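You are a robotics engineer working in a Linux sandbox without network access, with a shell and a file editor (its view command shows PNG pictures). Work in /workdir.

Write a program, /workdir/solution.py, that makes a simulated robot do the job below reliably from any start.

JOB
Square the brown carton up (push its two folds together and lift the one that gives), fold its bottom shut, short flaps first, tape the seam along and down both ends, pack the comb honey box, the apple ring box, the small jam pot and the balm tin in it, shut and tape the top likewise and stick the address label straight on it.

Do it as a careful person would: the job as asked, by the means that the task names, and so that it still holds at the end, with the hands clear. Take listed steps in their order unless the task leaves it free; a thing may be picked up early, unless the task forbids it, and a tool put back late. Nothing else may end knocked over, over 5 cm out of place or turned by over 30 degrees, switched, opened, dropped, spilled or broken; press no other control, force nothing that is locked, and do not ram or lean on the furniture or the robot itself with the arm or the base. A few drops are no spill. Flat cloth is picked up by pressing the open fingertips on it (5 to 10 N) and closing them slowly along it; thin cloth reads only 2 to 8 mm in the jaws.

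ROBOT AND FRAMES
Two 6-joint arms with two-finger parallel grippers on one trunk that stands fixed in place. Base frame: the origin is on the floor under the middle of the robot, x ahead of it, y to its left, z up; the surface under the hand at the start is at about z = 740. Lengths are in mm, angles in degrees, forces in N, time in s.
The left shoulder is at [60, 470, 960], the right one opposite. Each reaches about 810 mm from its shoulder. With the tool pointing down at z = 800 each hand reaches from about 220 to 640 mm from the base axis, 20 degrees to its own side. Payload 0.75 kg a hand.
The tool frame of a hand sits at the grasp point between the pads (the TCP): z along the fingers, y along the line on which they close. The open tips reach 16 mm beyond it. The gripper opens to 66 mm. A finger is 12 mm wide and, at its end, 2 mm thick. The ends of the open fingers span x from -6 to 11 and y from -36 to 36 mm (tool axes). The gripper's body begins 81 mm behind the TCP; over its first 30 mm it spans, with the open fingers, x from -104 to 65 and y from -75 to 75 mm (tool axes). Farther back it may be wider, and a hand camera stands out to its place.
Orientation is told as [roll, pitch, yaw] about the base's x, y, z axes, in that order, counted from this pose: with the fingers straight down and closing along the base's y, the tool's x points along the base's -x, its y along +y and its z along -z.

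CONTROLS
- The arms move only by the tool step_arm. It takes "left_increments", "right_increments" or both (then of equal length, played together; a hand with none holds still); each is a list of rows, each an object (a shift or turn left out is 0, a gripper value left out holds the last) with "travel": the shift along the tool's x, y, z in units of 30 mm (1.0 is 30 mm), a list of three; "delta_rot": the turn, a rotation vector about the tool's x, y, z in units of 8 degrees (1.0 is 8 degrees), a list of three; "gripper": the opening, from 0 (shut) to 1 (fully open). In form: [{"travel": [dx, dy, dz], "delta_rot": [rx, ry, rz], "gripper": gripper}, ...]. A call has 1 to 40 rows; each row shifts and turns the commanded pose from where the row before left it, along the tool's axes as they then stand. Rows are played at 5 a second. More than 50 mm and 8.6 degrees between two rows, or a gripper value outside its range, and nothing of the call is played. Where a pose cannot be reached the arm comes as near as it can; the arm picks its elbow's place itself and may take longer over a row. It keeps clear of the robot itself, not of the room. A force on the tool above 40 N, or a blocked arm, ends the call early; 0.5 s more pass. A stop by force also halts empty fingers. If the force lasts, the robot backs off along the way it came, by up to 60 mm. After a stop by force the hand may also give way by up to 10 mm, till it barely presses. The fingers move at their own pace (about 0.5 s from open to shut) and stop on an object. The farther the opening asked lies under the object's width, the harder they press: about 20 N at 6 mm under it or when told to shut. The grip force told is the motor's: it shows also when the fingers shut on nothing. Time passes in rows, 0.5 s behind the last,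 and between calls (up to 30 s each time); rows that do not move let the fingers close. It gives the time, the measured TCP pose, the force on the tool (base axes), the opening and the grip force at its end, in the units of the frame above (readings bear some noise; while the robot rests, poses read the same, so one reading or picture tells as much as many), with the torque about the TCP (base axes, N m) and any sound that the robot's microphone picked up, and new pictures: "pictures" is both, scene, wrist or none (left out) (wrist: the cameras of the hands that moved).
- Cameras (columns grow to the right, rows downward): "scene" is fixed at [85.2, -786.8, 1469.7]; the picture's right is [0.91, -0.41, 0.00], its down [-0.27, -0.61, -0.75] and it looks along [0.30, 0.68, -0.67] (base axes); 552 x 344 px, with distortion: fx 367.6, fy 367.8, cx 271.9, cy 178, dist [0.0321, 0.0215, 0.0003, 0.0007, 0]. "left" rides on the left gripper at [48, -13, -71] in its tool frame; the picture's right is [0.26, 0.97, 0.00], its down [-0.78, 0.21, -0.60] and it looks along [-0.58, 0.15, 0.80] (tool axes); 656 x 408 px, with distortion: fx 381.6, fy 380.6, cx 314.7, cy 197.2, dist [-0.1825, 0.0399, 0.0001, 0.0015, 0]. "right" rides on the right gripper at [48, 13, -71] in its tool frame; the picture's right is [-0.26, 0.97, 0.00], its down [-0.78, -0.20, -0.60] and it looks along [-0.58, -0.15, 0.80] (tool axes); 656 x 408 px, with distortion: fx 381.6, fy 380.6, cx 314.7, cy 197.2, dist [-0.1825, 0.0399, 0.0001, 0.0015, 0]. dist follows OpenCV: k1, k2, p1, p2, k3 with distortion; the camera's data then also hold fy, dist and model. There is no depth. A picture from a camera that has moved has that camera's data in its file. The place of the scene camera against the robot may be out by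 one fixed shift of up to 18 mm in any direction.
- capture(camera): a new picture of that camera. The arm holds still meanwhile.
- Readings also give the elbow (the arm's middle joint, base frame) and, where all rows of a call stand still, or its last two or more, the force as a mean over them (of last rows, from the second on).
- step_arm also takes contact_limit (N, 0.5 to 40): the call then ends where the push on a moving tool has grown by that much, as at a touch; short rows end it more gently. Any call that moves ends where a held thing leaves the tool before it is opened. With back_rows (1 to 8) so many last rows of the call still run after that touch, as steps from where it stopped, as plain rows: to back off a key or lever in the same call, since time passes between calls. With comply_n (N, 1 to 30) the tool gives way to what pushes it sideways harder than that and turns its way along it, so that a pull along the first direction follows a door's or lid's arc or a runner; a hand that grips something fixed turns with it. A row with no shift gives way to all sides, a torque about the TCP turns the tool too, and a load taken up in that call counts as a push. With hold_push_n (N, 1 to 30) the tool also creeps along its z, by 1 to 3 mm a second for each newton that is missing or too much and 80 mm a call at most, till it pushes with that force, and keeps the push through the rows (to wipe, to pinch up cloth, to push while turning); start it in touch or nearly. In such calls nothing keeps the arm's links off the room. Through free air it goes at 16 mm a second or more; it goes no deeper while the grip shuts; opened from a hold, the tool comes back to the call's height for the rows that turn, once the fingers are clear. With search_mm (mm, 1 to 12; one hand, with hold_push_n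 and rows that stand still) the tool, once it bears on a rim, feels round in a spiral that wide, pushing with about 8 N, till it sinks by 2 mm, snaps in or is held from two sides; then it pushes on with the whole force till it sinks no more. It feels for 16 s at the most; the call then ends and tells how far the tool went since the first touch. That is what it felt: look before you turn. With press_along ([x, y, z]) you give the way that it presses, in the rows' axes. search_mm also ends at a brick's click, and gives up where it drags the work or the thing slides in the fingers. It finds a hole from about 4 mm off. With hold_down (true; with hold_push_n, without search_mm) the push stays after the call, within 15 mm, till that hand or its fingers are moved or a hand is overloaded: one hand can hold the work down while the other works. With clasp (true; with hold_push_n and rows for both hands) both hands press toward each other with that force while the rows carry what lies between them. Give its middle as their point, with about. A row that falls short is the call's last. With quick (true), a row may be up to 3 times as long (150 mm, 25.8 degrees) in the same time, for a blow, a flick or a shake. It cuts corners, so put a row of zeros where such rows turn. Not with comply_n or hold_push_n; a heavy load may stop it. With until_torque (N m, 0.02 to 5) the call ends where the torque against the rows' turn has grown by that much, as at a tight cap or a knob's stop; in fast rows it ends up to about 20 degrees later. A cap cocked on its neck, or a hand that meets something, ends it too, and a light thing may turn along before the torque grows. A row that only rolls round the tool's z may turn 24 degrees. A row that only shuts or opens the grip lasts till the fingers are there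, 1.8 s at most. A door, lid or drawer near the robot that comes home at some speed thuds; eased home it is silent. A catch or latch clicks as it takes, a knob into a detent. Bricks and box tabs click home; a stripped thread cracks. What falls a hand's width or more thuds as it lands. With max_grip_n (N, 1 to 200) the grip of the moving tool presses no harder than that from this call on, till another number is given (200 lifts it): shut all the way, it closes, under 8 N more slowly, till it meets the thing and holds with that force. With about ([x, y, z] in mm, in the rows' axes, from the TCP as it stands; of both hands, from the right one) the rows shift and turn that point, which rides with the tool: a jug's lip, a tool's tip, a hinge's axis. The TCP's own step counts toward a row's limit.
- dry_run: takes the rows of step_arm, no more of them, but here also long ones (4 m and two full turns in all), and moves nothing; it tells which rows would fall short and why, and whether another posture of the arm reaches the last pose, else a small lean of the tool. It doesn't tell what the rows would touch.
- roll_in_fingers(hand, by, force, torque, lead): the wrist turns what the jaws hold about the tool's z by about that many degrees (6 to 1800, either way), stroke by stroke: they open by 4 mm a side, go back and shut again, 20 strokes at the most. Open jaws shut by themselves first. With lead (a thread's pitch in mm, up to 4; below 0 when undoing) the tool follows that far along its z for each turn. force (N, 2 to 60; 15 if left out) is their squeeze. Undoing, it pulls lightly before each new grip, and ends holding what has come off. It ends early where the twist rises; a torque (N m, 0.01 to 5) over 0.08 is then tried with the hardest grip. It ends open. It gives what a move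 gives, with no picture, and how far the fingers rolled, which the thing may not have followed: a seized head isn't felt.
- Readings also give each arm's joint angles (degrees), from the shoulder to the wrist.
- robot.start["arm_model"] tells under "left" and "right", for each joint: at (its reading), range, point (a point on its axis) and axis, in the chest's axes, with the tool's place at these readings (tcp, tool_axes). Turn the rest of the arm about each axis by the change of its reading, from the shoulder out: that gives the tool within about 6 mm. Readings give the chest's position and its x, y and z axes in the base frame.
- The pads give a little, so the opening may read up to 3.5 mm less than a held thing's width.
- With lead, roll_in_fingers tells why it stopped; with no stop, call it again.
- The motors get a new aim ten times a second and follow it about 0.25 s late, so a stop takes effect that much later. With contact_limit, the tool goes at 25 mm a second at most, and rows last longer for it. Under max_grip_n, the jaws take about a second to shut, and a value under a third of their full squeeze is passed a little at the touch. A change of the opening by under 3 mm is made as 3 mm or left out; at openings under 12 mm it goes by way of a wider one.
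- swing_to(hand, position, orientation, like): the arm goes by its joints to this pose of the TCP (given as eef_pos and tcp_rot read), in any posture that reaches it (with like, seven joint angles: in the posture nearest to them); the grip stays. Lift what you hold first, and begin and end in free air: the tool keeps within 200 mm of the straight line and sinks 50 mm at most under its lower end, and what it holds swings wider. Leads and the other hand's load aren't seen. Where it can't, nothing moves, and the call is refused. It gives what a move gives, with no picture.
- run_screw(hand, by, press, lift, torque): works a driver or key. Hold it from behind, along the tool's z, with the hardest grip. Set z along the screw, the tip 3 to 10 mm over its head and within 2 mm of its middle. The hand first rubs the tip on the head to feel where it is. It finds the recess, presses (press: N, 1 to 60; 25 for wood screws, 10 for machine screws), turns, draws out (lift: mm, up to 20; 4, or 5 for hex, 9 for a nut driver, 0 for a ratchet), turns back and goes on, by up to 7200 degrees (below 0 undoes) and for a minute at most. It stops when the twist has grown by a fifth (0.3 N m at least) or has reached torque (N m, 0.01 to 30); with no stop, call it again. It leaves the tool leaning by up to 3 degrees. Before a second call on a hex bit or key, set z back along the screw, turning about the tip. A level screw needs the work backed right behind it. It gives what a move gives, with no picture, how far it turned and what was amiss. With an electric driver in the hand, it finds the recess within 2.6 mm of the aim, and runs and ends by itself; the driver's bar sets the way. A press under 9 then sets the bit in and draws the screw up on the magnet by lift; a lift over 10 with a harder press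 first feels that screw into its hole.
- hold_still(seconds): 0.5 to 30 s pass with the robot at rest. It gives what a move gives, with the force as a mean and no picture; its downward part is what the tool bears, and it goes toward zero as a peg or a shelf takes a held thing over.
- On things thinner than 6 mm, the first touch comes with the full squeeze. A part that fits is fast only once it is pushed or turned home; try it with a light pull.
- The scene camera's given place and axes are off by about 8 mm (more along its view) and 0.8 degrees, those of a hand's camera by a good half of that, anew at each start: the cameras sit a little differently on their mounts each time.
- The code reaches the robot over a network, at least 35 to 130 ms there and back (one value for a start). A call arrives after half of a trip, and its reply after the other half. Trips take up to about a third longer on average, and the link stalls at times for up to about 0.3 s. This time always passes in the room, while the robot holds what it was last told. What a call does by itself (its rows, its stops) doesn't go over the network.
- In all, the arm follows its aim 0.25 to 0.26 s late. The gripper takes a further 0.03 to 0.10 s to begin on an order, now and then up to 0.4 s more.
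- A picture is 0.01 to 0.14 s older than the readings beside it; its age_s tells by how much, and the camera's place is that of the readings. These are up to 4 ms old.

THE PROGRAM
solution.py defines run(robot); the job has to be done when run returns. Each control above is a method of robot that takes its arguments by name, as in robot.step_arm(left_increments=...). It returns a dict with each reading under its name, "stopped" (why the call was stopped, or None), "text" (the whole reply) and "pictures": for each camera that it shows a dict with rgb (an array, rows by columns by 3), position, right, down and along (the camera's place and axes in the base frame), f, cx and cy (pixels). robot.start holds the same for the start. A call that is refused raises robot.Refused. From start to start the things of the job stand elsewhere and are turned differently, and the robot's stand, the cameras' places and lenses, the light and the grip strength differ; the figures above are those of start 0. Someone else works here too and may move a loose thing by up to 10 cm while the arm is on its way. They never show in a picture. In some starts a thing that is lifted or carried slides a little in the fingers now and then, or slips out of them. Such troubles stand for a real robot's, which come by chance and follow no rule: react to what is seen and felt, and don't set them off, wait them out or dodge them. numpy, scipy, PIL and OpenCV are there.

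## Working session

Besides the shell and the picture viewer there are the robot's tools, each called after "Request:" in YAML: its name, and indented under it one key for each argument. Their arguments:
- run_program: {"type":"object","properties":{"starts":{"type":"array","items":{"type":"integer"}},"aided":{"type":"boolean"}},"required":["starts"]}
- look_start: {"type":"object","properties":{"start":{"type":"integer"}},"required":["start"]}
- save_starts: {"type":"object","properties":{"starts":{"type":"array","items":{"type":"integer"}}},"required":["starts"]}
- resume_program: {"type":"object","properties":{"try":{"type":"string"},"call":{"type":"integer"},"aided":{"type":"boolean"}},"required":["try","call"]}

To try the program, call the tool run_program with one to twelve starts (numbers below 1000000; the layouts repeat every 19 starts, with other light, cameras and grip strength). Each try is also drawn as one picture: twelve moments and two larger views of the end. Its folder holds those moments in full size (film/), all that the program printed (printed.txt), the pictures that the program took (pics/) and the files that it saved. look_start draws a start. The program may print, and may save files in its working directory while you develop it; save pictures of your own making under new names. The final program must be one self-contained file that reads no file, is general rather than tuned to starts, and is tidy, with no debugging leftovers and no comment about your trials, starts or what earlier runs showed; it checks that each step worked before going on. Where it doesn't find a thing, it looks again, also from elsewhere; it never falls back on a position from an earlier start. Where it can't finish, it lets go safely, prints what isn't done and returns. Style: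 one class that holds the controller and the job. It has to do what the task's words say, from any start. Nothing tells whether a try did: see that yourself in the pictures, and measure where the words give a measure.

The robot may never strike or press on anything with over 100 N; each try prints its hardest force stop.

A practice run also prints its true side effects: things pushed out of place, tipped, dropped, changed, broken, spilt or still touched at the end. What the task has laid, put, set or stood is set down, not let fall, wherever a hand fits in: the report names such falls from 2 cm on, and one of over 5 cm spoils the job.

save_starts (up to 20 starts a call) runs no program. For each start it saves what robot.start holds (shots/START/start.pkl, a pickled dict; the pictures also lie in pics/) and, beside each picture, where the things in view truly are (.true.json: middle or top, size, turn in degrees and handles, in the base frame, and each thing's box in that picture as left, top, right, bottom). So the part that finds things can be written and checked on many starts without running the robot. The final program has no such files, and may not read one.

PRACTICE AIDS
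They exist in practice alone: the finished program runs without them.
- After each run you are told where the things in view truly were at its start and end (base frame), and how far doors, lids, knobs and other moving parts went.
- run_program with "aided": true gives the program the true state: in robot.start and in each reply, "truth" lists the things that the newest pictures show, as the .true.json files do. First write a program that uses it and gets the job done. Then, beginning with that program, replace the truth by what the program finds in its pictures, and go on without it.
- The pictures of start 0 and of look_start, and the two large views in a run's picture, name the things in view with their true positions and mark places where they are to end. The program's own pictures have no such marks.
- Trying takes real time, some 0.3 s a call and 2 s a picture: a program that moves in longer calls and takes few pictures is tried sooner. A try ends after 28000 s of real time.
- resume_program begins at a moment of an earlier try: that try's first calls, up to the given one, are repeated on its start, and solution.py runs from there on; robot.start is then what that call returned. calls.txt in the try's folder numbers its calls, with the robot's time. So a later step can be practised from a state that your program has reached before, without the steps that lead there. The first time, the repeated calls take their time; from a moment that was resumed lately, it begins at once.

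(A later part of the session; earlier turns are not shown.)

```bash
cd /workdir; cat src/k_pack.py src/l_label.py src/m_job.py src/z_tail.py; cat dev/e32.py dev/devkit.py dev/mk.py
```

```text
    # ---------------------------------------------------------------- packing

    @staticmethod
    def good_grasp(name, place, style, up=0, opening=OPEN):
        """The pose that grips a good across its width. The style is the hand's turn, its tilt about the jaws and its shift along the good."""
        height, (swing, tilt, slide) = GOODS[name][2], style
        axes = turn(Z, place[2] + swing) @ frame(-Z, x=X)
        middle = vec(*place[:2], TABLE + max(9, height - 22) + 17 * cos(tilt) + 5 * abs(sin(tilt)) + up)
        return middle + slide * axes[:, 0], axes @ turn(Y, tilt), opening

    def grasp_room(self, hand, name, place, style):
        """How much room a hand has to take a good from a place or to set it there."""
        own = self.things.pop(name)
        room = self.leeway(**{hand: [self.good_grasp(name, place, style, up) for up in (80, 45, 20, 0)]})
        self.things[name] = own
        return room

    @staticmethod
    def grasp_styles(name):
        boxy = GOODS[name][0] > GOODS[name][1]
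        return [(swing, tilt, slide) for swing in range(0, 360, 180 if boxy else 15) for tilt in (0, 12, -12, 24, -24, 36, -36)
                for slide in ((-3, -18, 12, -32, 26) if boxy else (0,))]

    def stowing_grasp(self, name, place):
        """The right hand's roomiest upright grip on a good, the only kind that fits into the carton: room and style."""
        boxy = GOODS[name][0] > GOODS[name][1]
        return max((min(15, self.grasp_room('right', name, place, style)) - abs(wrap(place[2] + style[0] - 40)) / 200, style)
                   for style in ((swing, 0, -12 * boxy) for swing in range(0, 360, 180 if boxy else 30)))

    def good_gap(self, name, place):
        """How far a good at this place would be from the other things."""
        half = (GOODS[name][0] - GOODS[name][1]) / 2
        balls = [(*vec(*place[:2], TABLE + 15) + side * half * turn(Z, place[2])[:, 0], 34 if half else 28) for side in (-1, 1)]
        return self.gap(np.array(balls), self.obstacles(name))

    def free_places(self, name, xs, ys):
        """Places on the table for a good, each with its distance from the other things."""
        places = [(x, y, yaw) for x in xs for y in ys for yaw in range(0, 180, 20 if GOODS[name][0] > GOODS[name][1] else 180)]
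        return [(gap, place) for gap, place in ((self.good_gap(name, place), place) for place in places) if gap > 6 and self.on_table(place) > 30]

    def rated_grasps(self, name, place):
        """The grips on a good, best first: room, hand and style."""
        return sorted(((min(10, self.grasp_room(hand, name, place, style)) - abs(style[1]) / 30 - abs(style[2] + 3) / 8, hand, style)
                       for hand in HANDS for style in self.grasp_styles(name)), reverse=True)

    def plan_carry(self, name, places):
        """The roomiest way to carry a good to one of the rated places: room, hand, place and style."""
        best = -np.inf, None, None, None
        for pick_room, hand, style in self.rated_grasps(name, self.places[name])[:8]:
            for rating, (x, y, yaw) in sorted(places, reverse=True)[:20]:
                for spin in range(0, 360, 180 if GOODS[name][0] > GOODS[name][1] else 45):
                    if min(pick_room, rating) > best[0]:
                        room = min(pick_room, rating, self.grasp_room(hand, name, (x, y, yaw + spin), style))
                        best = max(best, (room, hand, (x, y, yaw + spin), style), key=lambda plan: plan[0])
        return best

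    def plan_relay(self, name):
        """How to bring a good to where the right hand can grip it upright."""
        return self.plan_carry(name, [(min(gap, self.stowing_grasp(name, place)[0]), place)
                                      for gap, place in self.free_places(name, range(295, 420, 20), range(-45, 70, 15))])

    def plan_aside(self, name):
        """How to put a good out of the way."""
        return self.plan_carry(name, [(gap / 4, place) for gap, place in self.free_places(name, range(310, 500, 30), range(150, 400, 30))])

    def pick(self, hand, name, style):
        """True if the hand has the good."""
        self.travel(hand, *self.good_grasp(name, self.places[name], style, 80))
        if not self.still_there(name, hand):
            return False
        self.move(**{hand: self.good_grasp(name, self.places[name], style, 35)}, rest=1)
        self.settle(hand, tolerance=1)
        if not self.still_there(name, hand):
            return False
        self.move(**{hand: self.good_grasp(name, self.places[name], style)}, speed=50)
        self.grip(hand, 0, max_grip_n=9)
        if not self.has(hand, name):
            self.grip(hand, OPEN, max_grip_n=200)
            self.shift(hand, 80 * Z, speed=90)
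            return False
        position, axes = self.goal_pose(hand)
        middle, along = self.things.pop(name)[0].mean(axis=0), turn(Z, self.places[name][2])[:, 0] * (GOODS[name][0] - GOODS[name][1]) / 2
        self.load[hand] = [(*(middle + side * along - position) @ axes, 32) for side in (-1, 1)]
        self.shift(hand, 80 * Z, speed=90)
        return True

    def has(self, hand, name):
        return abs(self.opening(hand) + 1.5 - GOODS[name][1]) < 5

    def set_down(self, hand, name, place, style):
        self.travel(hand, *self.good_grasp(name, place, style, 80, 0))
        self.move(**{hand: self.good_grasp(name, place, style, 20, 0)})
        self.move(**{hand: self.good_grasp(name, place, style, -2, 0)}, speed=35, rest=1)
        self.grip(hand, OPEN, max_grip_n=200)
        self.load[hand] = []
        self.note(name, place)
        self.shift(hand, 80 * Z, speed=90)

    def carry(self, name, plan):
        room, hand, place, style = plan
        if room < -2:
            raise RuntimeError(f'there is no room to move the {name}')
        self.park(HANDS[hand == 'left'])
        if self.pick(hand, name, style):
            self.set_down(hand, name, place, style)

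    def drag_good(self, name):
        """Slide a good that no hand can grip to a roomier place, with the finger ends pressed on its top."""
        start, top = self.places[name], TABLE + GOODS[name][2]
        least = min(3, self.good_gap(name, start) - 1)
        ends = [start + turn(Z, heading) @ X * far for heading in range(0, 360, 30) for far in (35, 60, 90)]
        ends = [end for end in ends if end[0] > min(start[0], 290) and all(self.good_gap(name, place) > least for place in np.linspace(start, end, 6))]

        def way(end, swing, tilt):
            axes = turn(Z, swing) @ frame(-Z, x=X) @ turn(Y, tilt)
            return [tip(vec(*place[:2], top + up), axes, 16) for place, up in ((start, 70), (start, 12), (start, -6), (end, -6), (end, 70))]

        end = max(ends, key=lambda end: self.rated_grasps(name, end)[0][0] - np.linalg.norm(end - start) / 40, default=start)
        own = self.things.pop(name)
        room, hand, poses = max(((self.leeway(**{hand: way(end, swing, tilt)}) - abs(tilt) / 3, hand, way(end, swing, tilt)) for hand in HANDS
                                 for swing in range(0, 360, 20) for tilt in (0, 9, -9)), key=lambda option: option[0])
        self.things[name] = own
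        if ends and room > 0:
            self.park(HANDS[hand == 'left'])
            self.travel(hand, *poses[0])
            self.move(**{hand: poses[1]}, rest=1)
            self.settle(hand)
            self.move(**{hand: poses[2:4]}, speed=35, rest=1)
            self.note(name, end)
            self.move(**{hand: poses[4]})

    def relay(self, name):
        """Bring a good within the right hand's reach, after putting aside the goods that are in the way."""
        plan = self.plan_relay(name)
        if plan[0] < 1:
            self.drag_good(name)
            plan = self.plan_relay(name)
        for other in [other for other in GOODS if other in self.places and other != name]:
            if plan[0] < 3:
                solids = self.things.pop(other)
                better = self.plan_relay(name)
                self.things[other] = solids
                if better[0] > plan[0] + 1:
                    self.carry(other, self.plan_aside(other))
                    plan = self.plan_relay(name)
        self.carry(name, plan)

    def stow(self, name, end, lean):
        """Lower the held good at one end of the carton. The hand leans so that the good comes to lie by a long wall."""
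        _, width, height = GOODS[name]
        axes, side = turn(X, lean) @ frame(-Z, x=end * X), np.sign(lean)
        floor = -96 + width / 2 * sin(abs(lean)) + (max(9, height - 22) + 17) * cos(lean)

        def at(aside, up, opening=None):
            return self.deck(vec(42 * end, 83 * sin(lean) + side * aside, up), axes, opening)

        self.travel('right', *at(8, 150))
        self.move(right=at(8, 75), rest=1)
        self.settle('right')
        self.move(right=[at(8, 28), at(-5, 14), at(-5, -20), at(3, floor + 12)], speed=50)
        self.move(right=at(5, floor - 1), speed=25, rest=1)
        self.grip('right', min(OPEN, width + 12), max_grip_n=200)
        self.load['right'] = []
        self.move(right=[at(-6, floor + 25), at(-3, 14), at(5, 28), at(5, 130)], speed=60)

    def pack_good(self, name, end, lean):
        """True once the good is in the carton."""
        if self.stowing_grasp(name, self.places[name])[0] < 3:
            self.relay(name)
        self.park('left')
        room, style = self.stowing_grasp(name, self.places[name])
        if room < -2 or not self.pick('right', name, style):
            return False
        self.stow(name, end, lean)
        del self.places[name]
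        return True

    def pack(self):
        for name, end, lean in zip(GOODS, (-1, 1, -1, 1), (25, 25, -15, -15)):
            self.insist(self.pack_good, name, end, lean)
        self.locate(*HANDS)

    # ---------------------------------------------------------------- labelling

    def take_label(self, pitch, skew):
        """Pinch the end of the label that overhangs its feeder, and draw it off."""
        x, y, heading = self.places['label feeder']

        def at(back, up, opening):
            return tip(vec(x, y, LABEL_TOP + up) - turn(Z, heading) @ X * (LABEL[0] / 2 - 12 + back), pointing(heading + skew, pitch, -90), opening)

        self.travel('left', *at(40, 10, 24))
        self.move(at(25, 0, 24), rest=1)
        self.settle('left')
        self.move(at(0, -1, 24), speed=30, rest=1)
        self.grip('left', 0)
        self.move([at(12, 2, 0), at(40, 15, 0), at(60, 130, 0)], speed=50)
        self.label_grip = turn(Y, 27 - pitch) @ pointing(skew, pitch, -90)
        self.load['left'] = [(3, 0, 45, 25), (3, 0, 85, 30)]

    def lay_label(self, heading, pitch, flip):
        """Lay the label along the far flap, its free end first; pin it with the right hand, let go and rub it down."""
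        def left(slope, back=0, up=0, opening=0):
            reach = LABEL[0] - 12
            return self.deck(*tip(vec(LABEL[0] / 2 - reach * cos(slope) - back, 44, 5 + reach * sin(slope) + up), self.label_grip, opening))

        def right(along, up, opening=44):
            return self.deck(*tip(vec(along, 44, 3 + up), pointing(180 + heading, pitch, flip), opening, (3 + 5 * cos(flip), 0, 17)))

        def dabs(alongs, opening):
            return [right(along, up, opening) for along in alongs for up in (12, -6, -6, 12)]

        self.travel('left', *left(36, 0, 45))
        self.load['left'] = []
        self.move(left(36, 0, 12), rest=1)
        self.settle('left', tolerance=1)
        self.move([left(slope) for slope in (36, 27, 18, 9, 2)], speed=30)
        self.travel('right', *right(42, 50))
        self.move(right=dabs((42, 4), 44)[:-1], speed=40)
        self.move([left(2, 0, 4, 10), left(2, 25, 5, 10), left(2, 70, 60, 10)], speed=30)
        self.move(right=[right(4, 12)] + dabs((-28, -47), 58) + dabs((-40, 0, 40), 16) + dabs((48, 26, -4), 58) + [right(0, 70)], speed=45)

    # ---------------------------------------------------------------- the job

    @staticmethod
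    def insist(step, *arguments):
        """Repeat a step till it has worked."""
        if not any(step(*arguments) for _ in range(4)):
            raise RuntimeError(step.__name__.replace('_', ' ') + ' keeps failing')

    def find_things(self):
        for hand in HANDS:
            self.anchor(hand)
        shots = self.survey()
        flat = self.calibrate(shots)
        if flat is None:
            raise RuntimeError('the flat carton is not seen')
        self.note_lying(*flat, 2)
        self.table = self.find_table(shots)
        for name in reversed(PATTERNS):
            self.search(name, shots)

    def square_carton(self):
        self.insist(self.lay_gun_ready)
        self.open_up()
        self.park('left')
        self.stand_up()
        self.square_up()
        self.straighten()

    def close_bottom(self):
        self.close_end()

    def turn_over(self):
        self.insist(self.lay_down)
        self.locate(*HANDS)
        self.park('left')
        self.stand_up()
        self.straighten()

    def close_top(self):
        self.close_end()
        self.insist(self.slide_gun, self.gun_home)

    def stick_label(self):
        self.park('right')
        self.search('label feeder')
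        self.perform(self.take_label, (16, 20, 25, 30), (0, -8, 8, -16, 16, -24), touch=('label feeder',))
        self.perform(self.lay_label, (0, 20, -20, 40, -40), (70, 55, 80), (0, 180))
        self.park('left')
        self.locate(*HANDS)

    def run(self):
        steps = [self.find_things, self.square_carton, self.close_bottom, self.turn_over, self.pack, self.close_top, self.stick_label]
        for step in steps:
            step()
        self.park(*HANDS)


def run(robot):
    CartonJob(robot).run()
def probe(s, *a):
    if not s.rehearsal: print('  felt, span, span', np.array(a), 'F', s.force('left').round(), s.force('right').round())
Dev.probe = probe
def exp(s):
    s.show = ''; s.quiet = True; s.crutch = True; marked('lay_gun_ready', 'open_up', 'crease_short_flaps', 'shut_flaps', 'take_gun', 'start_tape', 'lay_down', 'take_label'); steps(s); s.park(*HANDS)

import pickle, base64, os, time, traceback
np.set_printoptions(precision=1, suppress=True, linewidth=220)
def print(*a):
    with open('out.txt', 'a') as f: f.write(' '.join(str(x) for x in a) + '\n')
def startno(): return int(os.getcwd().split('start')[-1].split('_')[0].split('/')[0])
def cs(a): return np.cos(np.radians(a))
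def sn(a): return np.sin(np.radians(a))
def RPY(*a): return Rotation.from_euler('xyz', a, degrees=True).as_matrix() @ TOOL_DOWN
class Proxy:
    def __init__(s, robot): s.r = robot; s.start = robot.start; s.Refused = robot.Refused; s.n = 0; s.log = []; s.T = {}; s.note(robot.start, 'start', {}, 0); s.job = None
    def note(s, rep, name, kw, inc=1):
        s.n += inc
        for t in rep.get('truth') or []: s.T[t['name'].replace('brown carton ', '')] = {**t, '_n': s.n}
        s.log.append(dict(n=s.n, call=name, kw={k: (len(v) if k.endswith('ments') else v) for k, v in kw.items()}, rep={k: v for k, v in rep.items() if k not in ('pictures', 'truth', 'arm_model')}, T=dict(s.T)))
        for c, p in (rep.get('pictures') or {}).items(): cv2.imwrite(f'c{s.n:03d}_{c}.jpg', p['rgb'][..., ::-1], [1, 95])
        return rep
    def __getattr__(s, name): return lambda **kw: s.note(getattr(s.r, name)(**kw), name, kw)
class Dev(CartonJob):
    show = ''; gyaw = 0; gauge = np.zeros(3)
    def __init__(s, robot):
        s.shots = []; s.marks = {}
        if not STATE: super().__init__(Proxy(robot))
        else:
            s.robot = Proxy(robot)
            st = pickle.loads(base64.b64decode(STATE)); s.robot.n = st.pop('_n'); s.robot.T = {**{k: {**t, '_n': -1} for k, t in st.pop('_T').items()}, **s.robot.T}; s.__dict__.update(st)
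            s.reading.update(robot.start); s.__dict__.setdefault('load', {h: [] for h in HANDS}); s.__dict__.setdefault('in_hand', None); s.rehearsal = None
            s.stand = s.boxes([block((-300, 150), (-620, 620), (700, 805)), block((-160, -40), (-60, 60), (800, 1800))])
    @property
    def T(s): return s.robot.T
    def mark(s, name):
        st = {k: v for k, v in s.__dict__.items() if k not in ('robot', 'shots', 'marks', 'reading', 'tc')}
        st['reading'] = {k: v for k, v in s.reading.items() if k not in ('pictures', 'truth', 'arm_model', 'text')}
        s.marks[name] = pickle.dumps({**st, '_n': s.robot.n, '_T': s.T}); print(f'== {name} #{s.robot.n} {s.reading["clock"]:.0f}s')
    def develop(s, *a):
        s.shots.append(dict(args=a, n=s.robot.n, T=dict(s.T))); return super().develop(*a)
    def W(s):
        c = [(T['_n'], 180 - T['now'] if k == 'back wall' else T['now']) for k, T in s.T.items() if k.endswith(' wall')]
        return 65.4 if fake() and max(c)[1] > 132 else round(max(c)[1], 1)
    def status(s):
        T = s.T; o = ''
        if 'C' in s.show and 'brown carton' in T: t = T['brown carton']; m, R = s.tc()[:2]; o += f"C{m.round().astype(int)} y{np.degrees(np.arctan2(R[1, 0], R[0, 0])):.0f} t{np.degrees(np.arccos(np.abs(R[2]).max())):.0f} W{s.W():.0f} "
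        if 'G' in s.show and 'red tape gun' in T: t = T['red tape gun']; o += f"G{t['centre']} y{t['yaw']} t{t['tilt']} h{t['handles'][0]} "
        for e in ('bottom', 'top'):
            if e[0] in s.show: o += e[0] + '[' + ' '.join(f"{w[0]}{T[f'{w} {e} flap']['now']:.0f}" for w in ('left', 'right', 'front', 'back') if f'{w} {e} flap' in T) + '] '
        return o
    def anchor(s, h):
        s.why = s.reading.get('stopped') or ' '.join(l[30:] for l in s.reading['text'].split('\n') if 'out of reach' in l) or getattr(s, 'why', None); super().anchor(h)
    def play(s, tracks, **kw):
        if s.rehearsal: return s.rehearse_rows(tracks)
        s.why = None; n0 = len(s.robot.log); ok = super().play(tracks, **kw); s.why = s.why or next((x["rep"]["stopped"][8:60] for x in s.robot.log[n0:] if x["rep"].get("stopped")), None); L = s.reading; o = f"#{s.robot.n} {L['clock']:.0f}s "
        s.robot.log[-1].update(aim=dict(s.aim), goal=dict(s.goal), drift=dict(s.drift), trim=dict(s.trim), offset=dict(s.offset), tracks={h: np.array([t[0] for t in tr]) for h, tr in tracks.items()})
        for h in tracks:
            p = s.pose(h)[0]; o += f"{h[0].upper()}{p.round().astype(int)} e{(p - s.goal_pose(h)[0]).round().astype(int)} F{s.force(h).round().astype(int)} g{s.opening(h):.0f} "
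        o = ' '.join((o + (s.status() if kw.get('pictures') else '')).replace('.0,', ',').replace('.0]', ']').replace('.0 ', ' ').split()).replace('[ ', '[')
        extra = [l for l in L['text'].split('\n') if any(w in l for w in ('short', 'sound', 'clear of', 'slid', 'left the'))]
        if ok and getattr(s, 'quiet', 0) and not extra and not (s.why and 'held thing' not in s.why): return ok
        print(o + (f" STOP {s.why[:110]}" if s.why else '') + (' ' + ' '.join(extra)[:160] if extra else '')); return ok
    def calibrate(s, shots):
        c = super().calibrate(shots); t = s.T.get('brown carton')
        if t and c is not None: s.gyaw = c[2] - t['yaw']; s.gauge = vec(*c[:2], 0) - turn(Z, s.gyaw) @ vec(*t['centre'][:2], 0)
        print('flat', c, s.quality); return c
    def tplace(s, name):
        t = s.T.get({'tape gun': 'red tape gun', 'label feeder': 'address label'}.get(name, name))
        if not t: return None
        p = np.r_[s.true(t['centre'])[:2], t['yaw'] + s.gyaw + 90 * (name in ('label feeder', 'leaflet'))]
        return p - 107 * turn(Z, p[2])[:, 0] * (name == 'leaflet')
    def find(s, name, shots, near=None):
        if fake(): return s.places[name].copy()
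        p = super().find(name, shots, near); t = s.tplace(name); e = None if p is None or t is None else np.r_[(p - t)[:2], wrap((p - t)[2], 180) * (name not in ('balm tin', 'small jam pot'))]
        if p is None or s.score < .65 or (e is not None and np.abs(e).max() > (25 if name == 'leaflet' else 3.5)) or not getattr(s, 'quiet', 0): print(f'  #{s.robot.n} find {name} {s.score:.2f}', None if p is None else p.round(), 'err', None if e is None else e.round())
        return p
    def true(s, p): return turn(Z, s.gyaw) @ vec(*p) + s.gauge
    def tpose(s, name): t = s.T[name]; return s.true(t['centre']), turn(Z, t['yaw'] + s.gyaw)
    def tc(s):
        """true carton: middle, axes, square, flaps"""
        T = s.T; sides = ('front', 'right', 'back', 'left'); sq = s.W()
        fl = np.array([[T.get(f'{w} {e} flap', {}).get('now', 0) for w in sides] for e in ('bottom', 'top')])
        so = s.carton_solids(vec(0, 0, 0), np.eye(3), sq, fl); names = [n for w in sides for n in ('brown carton' if w == 'front' else w + ' wall', w + ' bottom flap', w + ' top flap')]
        for back in (0, 1, 2, 3, 5, 99):
            top = max(T[n]['_n'] for n in names if n in T); use = [(x.mean(0), s.true(T[n]['centre'])) for n, x in zip(names, so) if n in T and T[n]['_n'] >= top - back]
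            if len(use) > 3: break
        a, b = map(np.array, zip(*use)); R = Rotation.align_vectors(b - b.mean(0), a - a.mean(0))[0].as_matrix()
        return b.mean(0) - R @ a.mean(0), R, sq, fl
    def pc(s):
        m, R, sq, fl = s.tc(); s.things['carton'] = s.carton_solids(m, R, sq, fl); print(f'   carton {m.round()} yaw {np.degrees(np.arctan2(R[1, 0], R[0, 0])):.1f} v {R[:, 1].round(2).tolist()} sq {sq} flaps(f r b l) {fl.round().astype(int).tolist()}'); return m, R, sq, fl
    def best_style(s, action, *c, **k):
        t = time.process_time(); r = super().best_style(action, *c, **k); print(f'  {action.__name__} room {r[0]:.0f} {[x for x in r[1] if np.isscalar(x)]}') if r[0] < 6 or not getattr(s, 'quiet', 0) else 0; return r
    def go(s, left=None, right=None, **kw):
        s.move_joints(*[None if t is None else [inverse(h, *w[:2]) for w in (t if isinstance(t, list) else [t])] for h, t in zip(HANDS, (left, right))], **kw)
    def peek(s, h, eye, target, up=None, off=10):
        best = None; d = unit(vec(*target) - eye)
        for a in range(0, 360, 10):
            R = frame(d, y=vec(.01, .02, 1)) @ turn(Z, a) @ turn(X, -off) @ s.mount[h][1].T; q = inverse(h, eye - R @ s.mount[h][0], R)
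            if joint_margin(q) > 6:
                c = np.abs(q - s.goal[h])[3:].sum() + 4 * max(0, 900 - min(x[:, 2].min() for x in s.hand_solids(h, q, 66)))
                if best is None or c < best[0]: best = c, q
        if best is None: return print('no view')
        s.move_joints(**{h: best[1]}, opening=OPEN); return s.look(h)[0]
    def dump(s):
        pickle.dump(dict(log=s.robot.log, marks=s.marks, shots=s.shots, mount=s.mount, balance=s.balance, offset=s.offset, mount_error=s.mount_error), open('log.pkl', 'wb'))
STATE = None
def run(robot):
    s = Dev(robot)
    try: exp(s)
    except Exception: print(traceback.format_exc()[-1200:])
    finally: s.dump()

def fake(): return 'fake' in os.getcwd()
def why(s, **poses):
    o = {}; B = []
    for h, p in poses.items():
        q = inverse(h, *p[:2])
        if q is None: o[h] = None; continue
        b = s.arm_balls(h, q, (p[2] if len(p) > 2 and p[2] is not None else s.opening(h))); B.append(b)
        o[h] = dict(q=q.round().astype(int).tolist(), stand=round(s.gap(b, s.stand) - 38), **{k: (round(s.gap(b[:8], s.boxes(v))), round(s.gap(b[8:], s.boxes(v)))) for k, v in s.things.items() if s.gap(b, s.boxes(v)) < 30})
    if len(B) == 2: d = np.linalg.norm(B[0][:, None, :3] - B[1][None, :, :3], axis=2) - B[0][:, 3:] - B[1][:, 3]; o['apart'] = round(d.min()), tuple(int(x) for x in np.unravel_index(d.argmin(), d.shape))
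    print(o)
def tcarton(s):
    m, R, sq, fl = s.tc()
    if abs(R[2, 1]) > .8:
        u = R[:, 0] * (1 if R[1, 0] < 0 else -1)
        if R[1, 0] > 0: fl = fl[:, [2, 3, 0, 1]]
        if R[2, 1] > 0: fl = fl[::-1][:, [2, 1, 0, 3]]; sq = 180 - sq
        u = unit(u * (1, 1, 0)); R = np.column_stack([u, -Z, np.cross(Z, u)])
    return m, R, sq, fl
def fit_carton(s, shots):
    if fake(): return 1
    old = s.carton; r = CartonJob.fit_carton(s, shots); c = s.carton; o = f'  #{s.robot.n} carton {c.middle[:2].round()} y{s.carton_yaw():.1f} sq{c.square:.0f} {c.flaps[0].round().astype(int)} q{s.quality}'
    if 'brown carton' in s.T:
        m, R, sq, fl = tcarton(s); e = np.r_[c.middle - m, wrap(s.carton_yaw() - np.degrees(np.arctan2(R[1, 0], R[0, 0]))), c.square - sq]
        o += f' err{e.round().astype(int)} true{fl.round().astype(int).ravel()}'
        if getattr(s, 'crutch', 0) and (np.abs(e).max() > 7 or r < .55): s.note_carton(m, R, sq, np.where(old.flaps > 80, 90, fl)); o += ' CRUTCH'; r = 1
    print(' '.join(o.split()).replace('[ ', '[')); return r
Dev.fit_carton = fit_carton
def marked(*names):
    for n in names:
        def f(s, *a, _n=n, **k):
            r = getattr(CartonJob, _n)(s, *a, **k)
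            if not s.rehearsal: s.mark(_n + '2' * (_n in s.marks))
            return r
        f.__name__ = n; setattr(Dev, n, f)
STEPS = ['find_things', 'square_carton', 'close_bottom', 'turn_over', 'pack', 'close_top', 'stick_label']
def steps(s, first='find_things', last='stick_label'):
    for n in STEPS[STEPS.index(first):STEPS.index(last) + 1]: getattr(s, n)(); s.mark(n)
def trace(s):
    """carton pose after each move"""
    base = CartonJob.move
    def move(s, *a, **k):
        if s.rehearsal: return base(s, *a, **k)
        q = s.quiet; r = base(s, *a, **k); s.look('scene'); m, R, sq, fl = s.tc(); u = R[:, 0] * -np.sign(R[1, 0]); line = next(f.lineno for f in traceback.extract_stack()[::-1] if f.name not in ('move', 'move_both', 'shift', 'roll', '<lambda>'))
        print(f' @{line} #{s.robot.n}', m.round().astype(int), f'{np.degrees(np.arctan2(u[1], u[0])):.1f} sq{sq:.0f}', fl[int(R[2, 1] > 0)].round().astype(int), 'F', s.force('left').round().astype(int), s.force('right').round().astype(int)); return r
    Dev.move = move
Dev.trace = trace
import sys, pickle, base64, glob
core = ''.join(open(f).read() for f in sorted(glob.glob('/workdir/src/*.py')))
open('/workdir/dev/core.py', 'w').write(core)
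if len(sys.argv) == 1: sys.exit()
if sys.argv[1] == 'final':
    open('/workdir/solution.py', 'w').write(core); sys.exit()
src = core + open('/workdir/dev/devkit.py').read() + '\n' + ''.join(open(f).read() for f in sys.argv[1].split(','))
states = {}
for r, name in zip(sys.argv[2::2], sys.argv[3::2]):
    d = sorted(glob.glob(f'/workdir/runs/{r}'))[0]; m = pickle.load(open(d + '/log.pkl', 'rb'))['marks'][name]
    print(d, 'call', pickle.loads(m)['_n']); states[int(d.split('start')[-1].split('_')[0])] = base64.b64encode(m).decode()
if states: src += '\nSTATE = %r.get(startno())\n' % states
compile(src, 's', 'exec')
open('/workdir/solution.py', 'w').write(src)
```

```bash
cd /workdir/dev; cat ed.py lib.py sv.py t43.py o.sh try.sh; cat fake.py | head -60; free -m
```

```text
def sub(p, *pairs):
    p = '/workdir/src/' + p; s = open(p).read()
    for a, b in zip(pairs[::2], pairs[1::2]):
        assert a in s, (p, a); s = s.replace(a, b)
    open(p, 'w').write(s)
def cut(p, a, b, new):
    p = '/workdir/src/' + p; s = open(p).read(); i = s.index(a); j = s.index(b, i + 1) if b else len(s)
    open(p, 'w').write(s[:i] + new + s[j:])
from core import *
import pickle, glob, sys, time
np.set_printoptions(precision=1, suppress=True, linewidth=220)
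def rundir(r): return sorted(glob.glob(f'/workdir/runs/{r}'))[-1]
def load(r): return pickle.load(open(rundir(r) + '/log.pkl', 'rb'))
def RPY(*a): return Rotation.from_euler('xyz', a, degrees=True).as_matrix() @ TOOL_DOWN
def offline(r, mark=None, calibrated=True, ns=None):
    D = load(r); s = CartonJob.__new__(CartonJob); s.mount = D['mount']; s.balance = D.get('balance') or {h: np.ones(3) for h in HANDS + ('scene',)}
    if mark: s.__dict__.update(pickle.loads(D['marks'][mark]))
    s.offset = D['offset'] if calibrated else {h: np.zeros(6) for h in HANDS}
    s.mount_error = D['mount_error'] if calibrated else {h: np.zeros(6) for h in HANDS + ('scene',)}
    shots = []
    for x in D['shots']:
        if ns is not None and x['n'] not in ns: continue
        if 'args' not in x:
            x['args'] = (x['name'], dict(rgb=x['rgb'], f=x['focal'][0], fy=x['focal'][1], cx=x['middle'][0], cy=x['middle'][1], dist=x['dist'], position=x['given'][0], right=x['given'][1][:, 0], down=x['given'][1][:, 1], along=x['given'][1][:, 2]), x['joints'], x['openings'])
        sh = s.develop(*x['args']); sh.n = x['n']; sh.T = x['T']; shots.append(sh)
    return s, shots, D
def save(im, f='m'): cv2.imwrite(f'/workdir/v/{f}.png', np.clip(im, 0, 255).astype(np.uint8)[..., ::-1] if im.ndim == 3 else np.clip(im, 0, 255).astype(np.uint8))
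def tile(ims, cols, scale=1.):
    ims = [cv2.resize(i, None, fx=scale, fy=scale, interpolation=cv2.INTER_AREA if scale < 1 else cv2.INTER_CUBIC) for i in ims]
    H = max(i.shape[0] for i in ims); W = max(i.shape[1] for i in ims); o = np.zeros((H * -(-len(ims) // cols), W * cols, 3), np.uint8)
    for j, i in enumerate(ims): o[j // cols * H:j // cols * H + i.shape[0], j % cols * W:j % cols * W + i.shape[1]] = i if i.ndim == 3 else i[..., None]
    return o
def rq(rep, h):
    r = vec(*rep[h + '_joint angles'])[[0, 1, 3, 4, 5, 6]]; return inverse(h, vec(*rep[h + '_eef_pos']), RPY(*rep[h + '_tcp_rot']), r)
def draw(s, sh, solids, col=(255, 0, 255)):
    im = sh.rgb.clip(0, 255).astype(np.uint8).copy()
    if hasattr(sh, 'seen'): im[~sh.seen] //= 2
    for so in solids:
        cs, _ = cv2.findContours(s.outline(sh, [so]), cv2.RETR_EXTERNAL, cv2.CHAIN_APPROX_SIMPLE); cv2.drawContours(im, cs, -1, col, 1)
    cv2.putText(im, f'{sh.n} {sh.name}', (5, 20), 0, .7, (255, 255, 0), 2); return im
"""cached calibrated surveys"""
from lib import *
import os
def survey(r):
    f=f'/tmp/sv_{r}.pkl'; s,shots,D=offline(r,calibrated=False,ns=None); shots=[x for x in shots if x.n<=(pickle.loads(D['marks']['seen'])['_n'] if 'seen' in D.get('marks',{}) else 99)]
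    if os.path.exists(f):
        s.offset,s.mount_error,s.balance,c=pickle.load(open(f,'rb'))
        for sh in shots: s.tint(s.place(sh)); sh.seen=s.unhidden(sh)
    else:
        s.balance={h:np.ones(3) for h in HANDS+('scene',)}; c=s.calibrate(shots); pickle.dump((s.offset,s.mount_error,s.balance,c),open(f,'wb'))
    T=shots[-1].T; t=T['brown carton']; gy=c[2]-t['yaw']; g=vec(*c[:2],0)-turn(Z,gy)@vec(*t['centre'][:2],0)
    true={n:np.r_[(turn(Z,gy)@vec(*t['centre'])+g)[:2],t['yaw']+gy] for n,t in T.items() if 'centre' in t and 'yaw' in t}
    s.things={}; s.goods={}; s.flat=c; s.rehearsal=None
    return s,shots,true
OLD=[f'009_start{k}' for k in range(10)]+[f'011_start{k}' for k in (24,43,62,81,100,5)]+['037_start14','037_start18']
import os; os.environ['OMP_NUM_THREADS'] = '1'
from sv import *
from multiprocessing import Pool
def one(r):
    cv2.setNumThreads(1); s, shots, true = survey(r); o = f'{r[4:]:9}'; t0 = time.process_time()
    for n in PATTERNS:
        p = s.find(n, shots); t = true.get({'tape gun': 'red tape gun', 'label feeder': 'address label'}.get(n, n))
        if t is None: t = vec(0, 0, 0)
        if n in ('label feeder', 'leaflet'): t = t + (0, 0, 90)
        if p is None: o += f'| {s.score:.2f} none         '; continue
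        e = turn(Z, -t[2]) @ (p - t) if n in ('leaflet', 'tape gun', 'label feeder') else p - t
        o += f'| {s.score:.2f} {e[0]:3.0f} {e[1]:3.0f} {wrap(e[2], 180) * (n not in ("balm tin", "small jam pot")):3.0f} '
    return o + f'{time.process_time() - t0:.0f}s'
if __name__ == '__main__':
    for o in Pool(2).map(one, sys.argv[1:] or OLD): print(o)
#!/bin/bash
# print out.txt of the newest run(s)
n=$(ls /workdir/runs | tail -1 | cut -c1-3); for d in /workdir/runs/${1:-$n}_*; do echo "-- $d"; cut -c1-${W:-200} $d/out.txt; done
#!/bin/bash
# try.sh eN.py run mark [-v]: build from a mark and dry-run offline
cd /workdir/dev; o=$(python3 mk.py $1 "$2" $3) || exit; echo $o; python3 fake.py "$2" ${o##* } $4 | grep -v '^$'
"""kinematic dry run of solution.py: python3 fake.py runglob call"""
import sys, os, pickle, glob, numpy as np, cv2, runpy, shutil
from core import *
d = sorted(glob.glob('/workdir/runs/' + sys.argv[1]))[0]; D = pickle.load(open(d + '/log.pkl', 'rb')); L = [l for l in D['log'] if l['n'] == int(sys.argv[2])][0]
k = d.split('start')[-1]; w = f'/tmp/fake_start{k}'; shutil.rmtree(w, ignore_errors=True); os.makedirs(w); os.chdir(w)
pics = {x['args'][0]: x['args'][1] for x in pickle.load(open('/workdir/runs/011_start24/log.pkl', 'rb'))['shots']}
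for x in D['shots']:
    if x['n'] <= L['n'] or x['args'][0] not in pics: pics[x['args'][0]] = x['args'][1]
class Robot:
    class Refused(Exception): pass
    def __init__(s):
        s.r = dict(L['rep']); s.r['pictures'] = pics; s.r['text'] = ''; s.r['stopped'] = None; s.start = dict(s.r)
        s.P = {h: (vec(*s.r[h + '_eef_pos']), Rotation.from_euler('xyz', s.r[h + '_tcp_rot'], degrees=True).as_matrix() @ TOOL_DOWN) for h in HANDS}
        if 'aim' in L: s.P = dict(L['aim'])
    def out(s):
        for h in HANDS:
            q = inverse(h, *s.P[h], vec(*s.r[h + '_joint angles'])[[0, 1, 3, 4, 5, 6]]); q = q - CartonJob.lead(SimpleNamespace(in_hand=None), h, q, 0); p, R = forward(h, q)
            s.r[h + '_eef_pos'] = p.tolist(); s.r[h + '_tcp_rot'] = Rotation.from_matrix(R @ TOOL_DOWN).as_euler('xyz', degrees=True).tolist(); s.r[h + '_joint angles'] = list(np.insert(q, 2, 0))
        return dict(s.r)
    def step_arm(s, **kw):
        for h in HANDS:
            for row in kw.get(h + '_increments', []):
                p, R = s.P[h]; s.P[h] = p + R @ vec(*row['travel']) * 30, R @ turn(vec(*row.get('delta_rot', (0, 0, 0))), 8)
                if 'gripper' in row: s.r[h + '_grip_width'] = row['gripper'] * 66
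        s.r['clock'] += .5 + .2 * max(len(kw.get(h + '_increments', [])) for h in HANDS); return s.out()
    def swing_to(s, hand, position, orientation, like=None):
        s.P[hand] = vec(*position), Rotation.from_euler('xyz', orientation, degrees=True).as_matrix() @ TOOL_DOWN; return s.out()
    def __getattr__(s, n): return lambda **kw: s.out()
runpy.run_path('/workdir/solution.py')['run'](Robot())
print(''.join(l[:200] for l in open('out.txt') if not l.startswith('#') or '-v' in sys.argv))
               total        used        free      shared  buff/cache   available
Mem:            3984         291        3779          13          75        3693
Swap:              0           0           0
```

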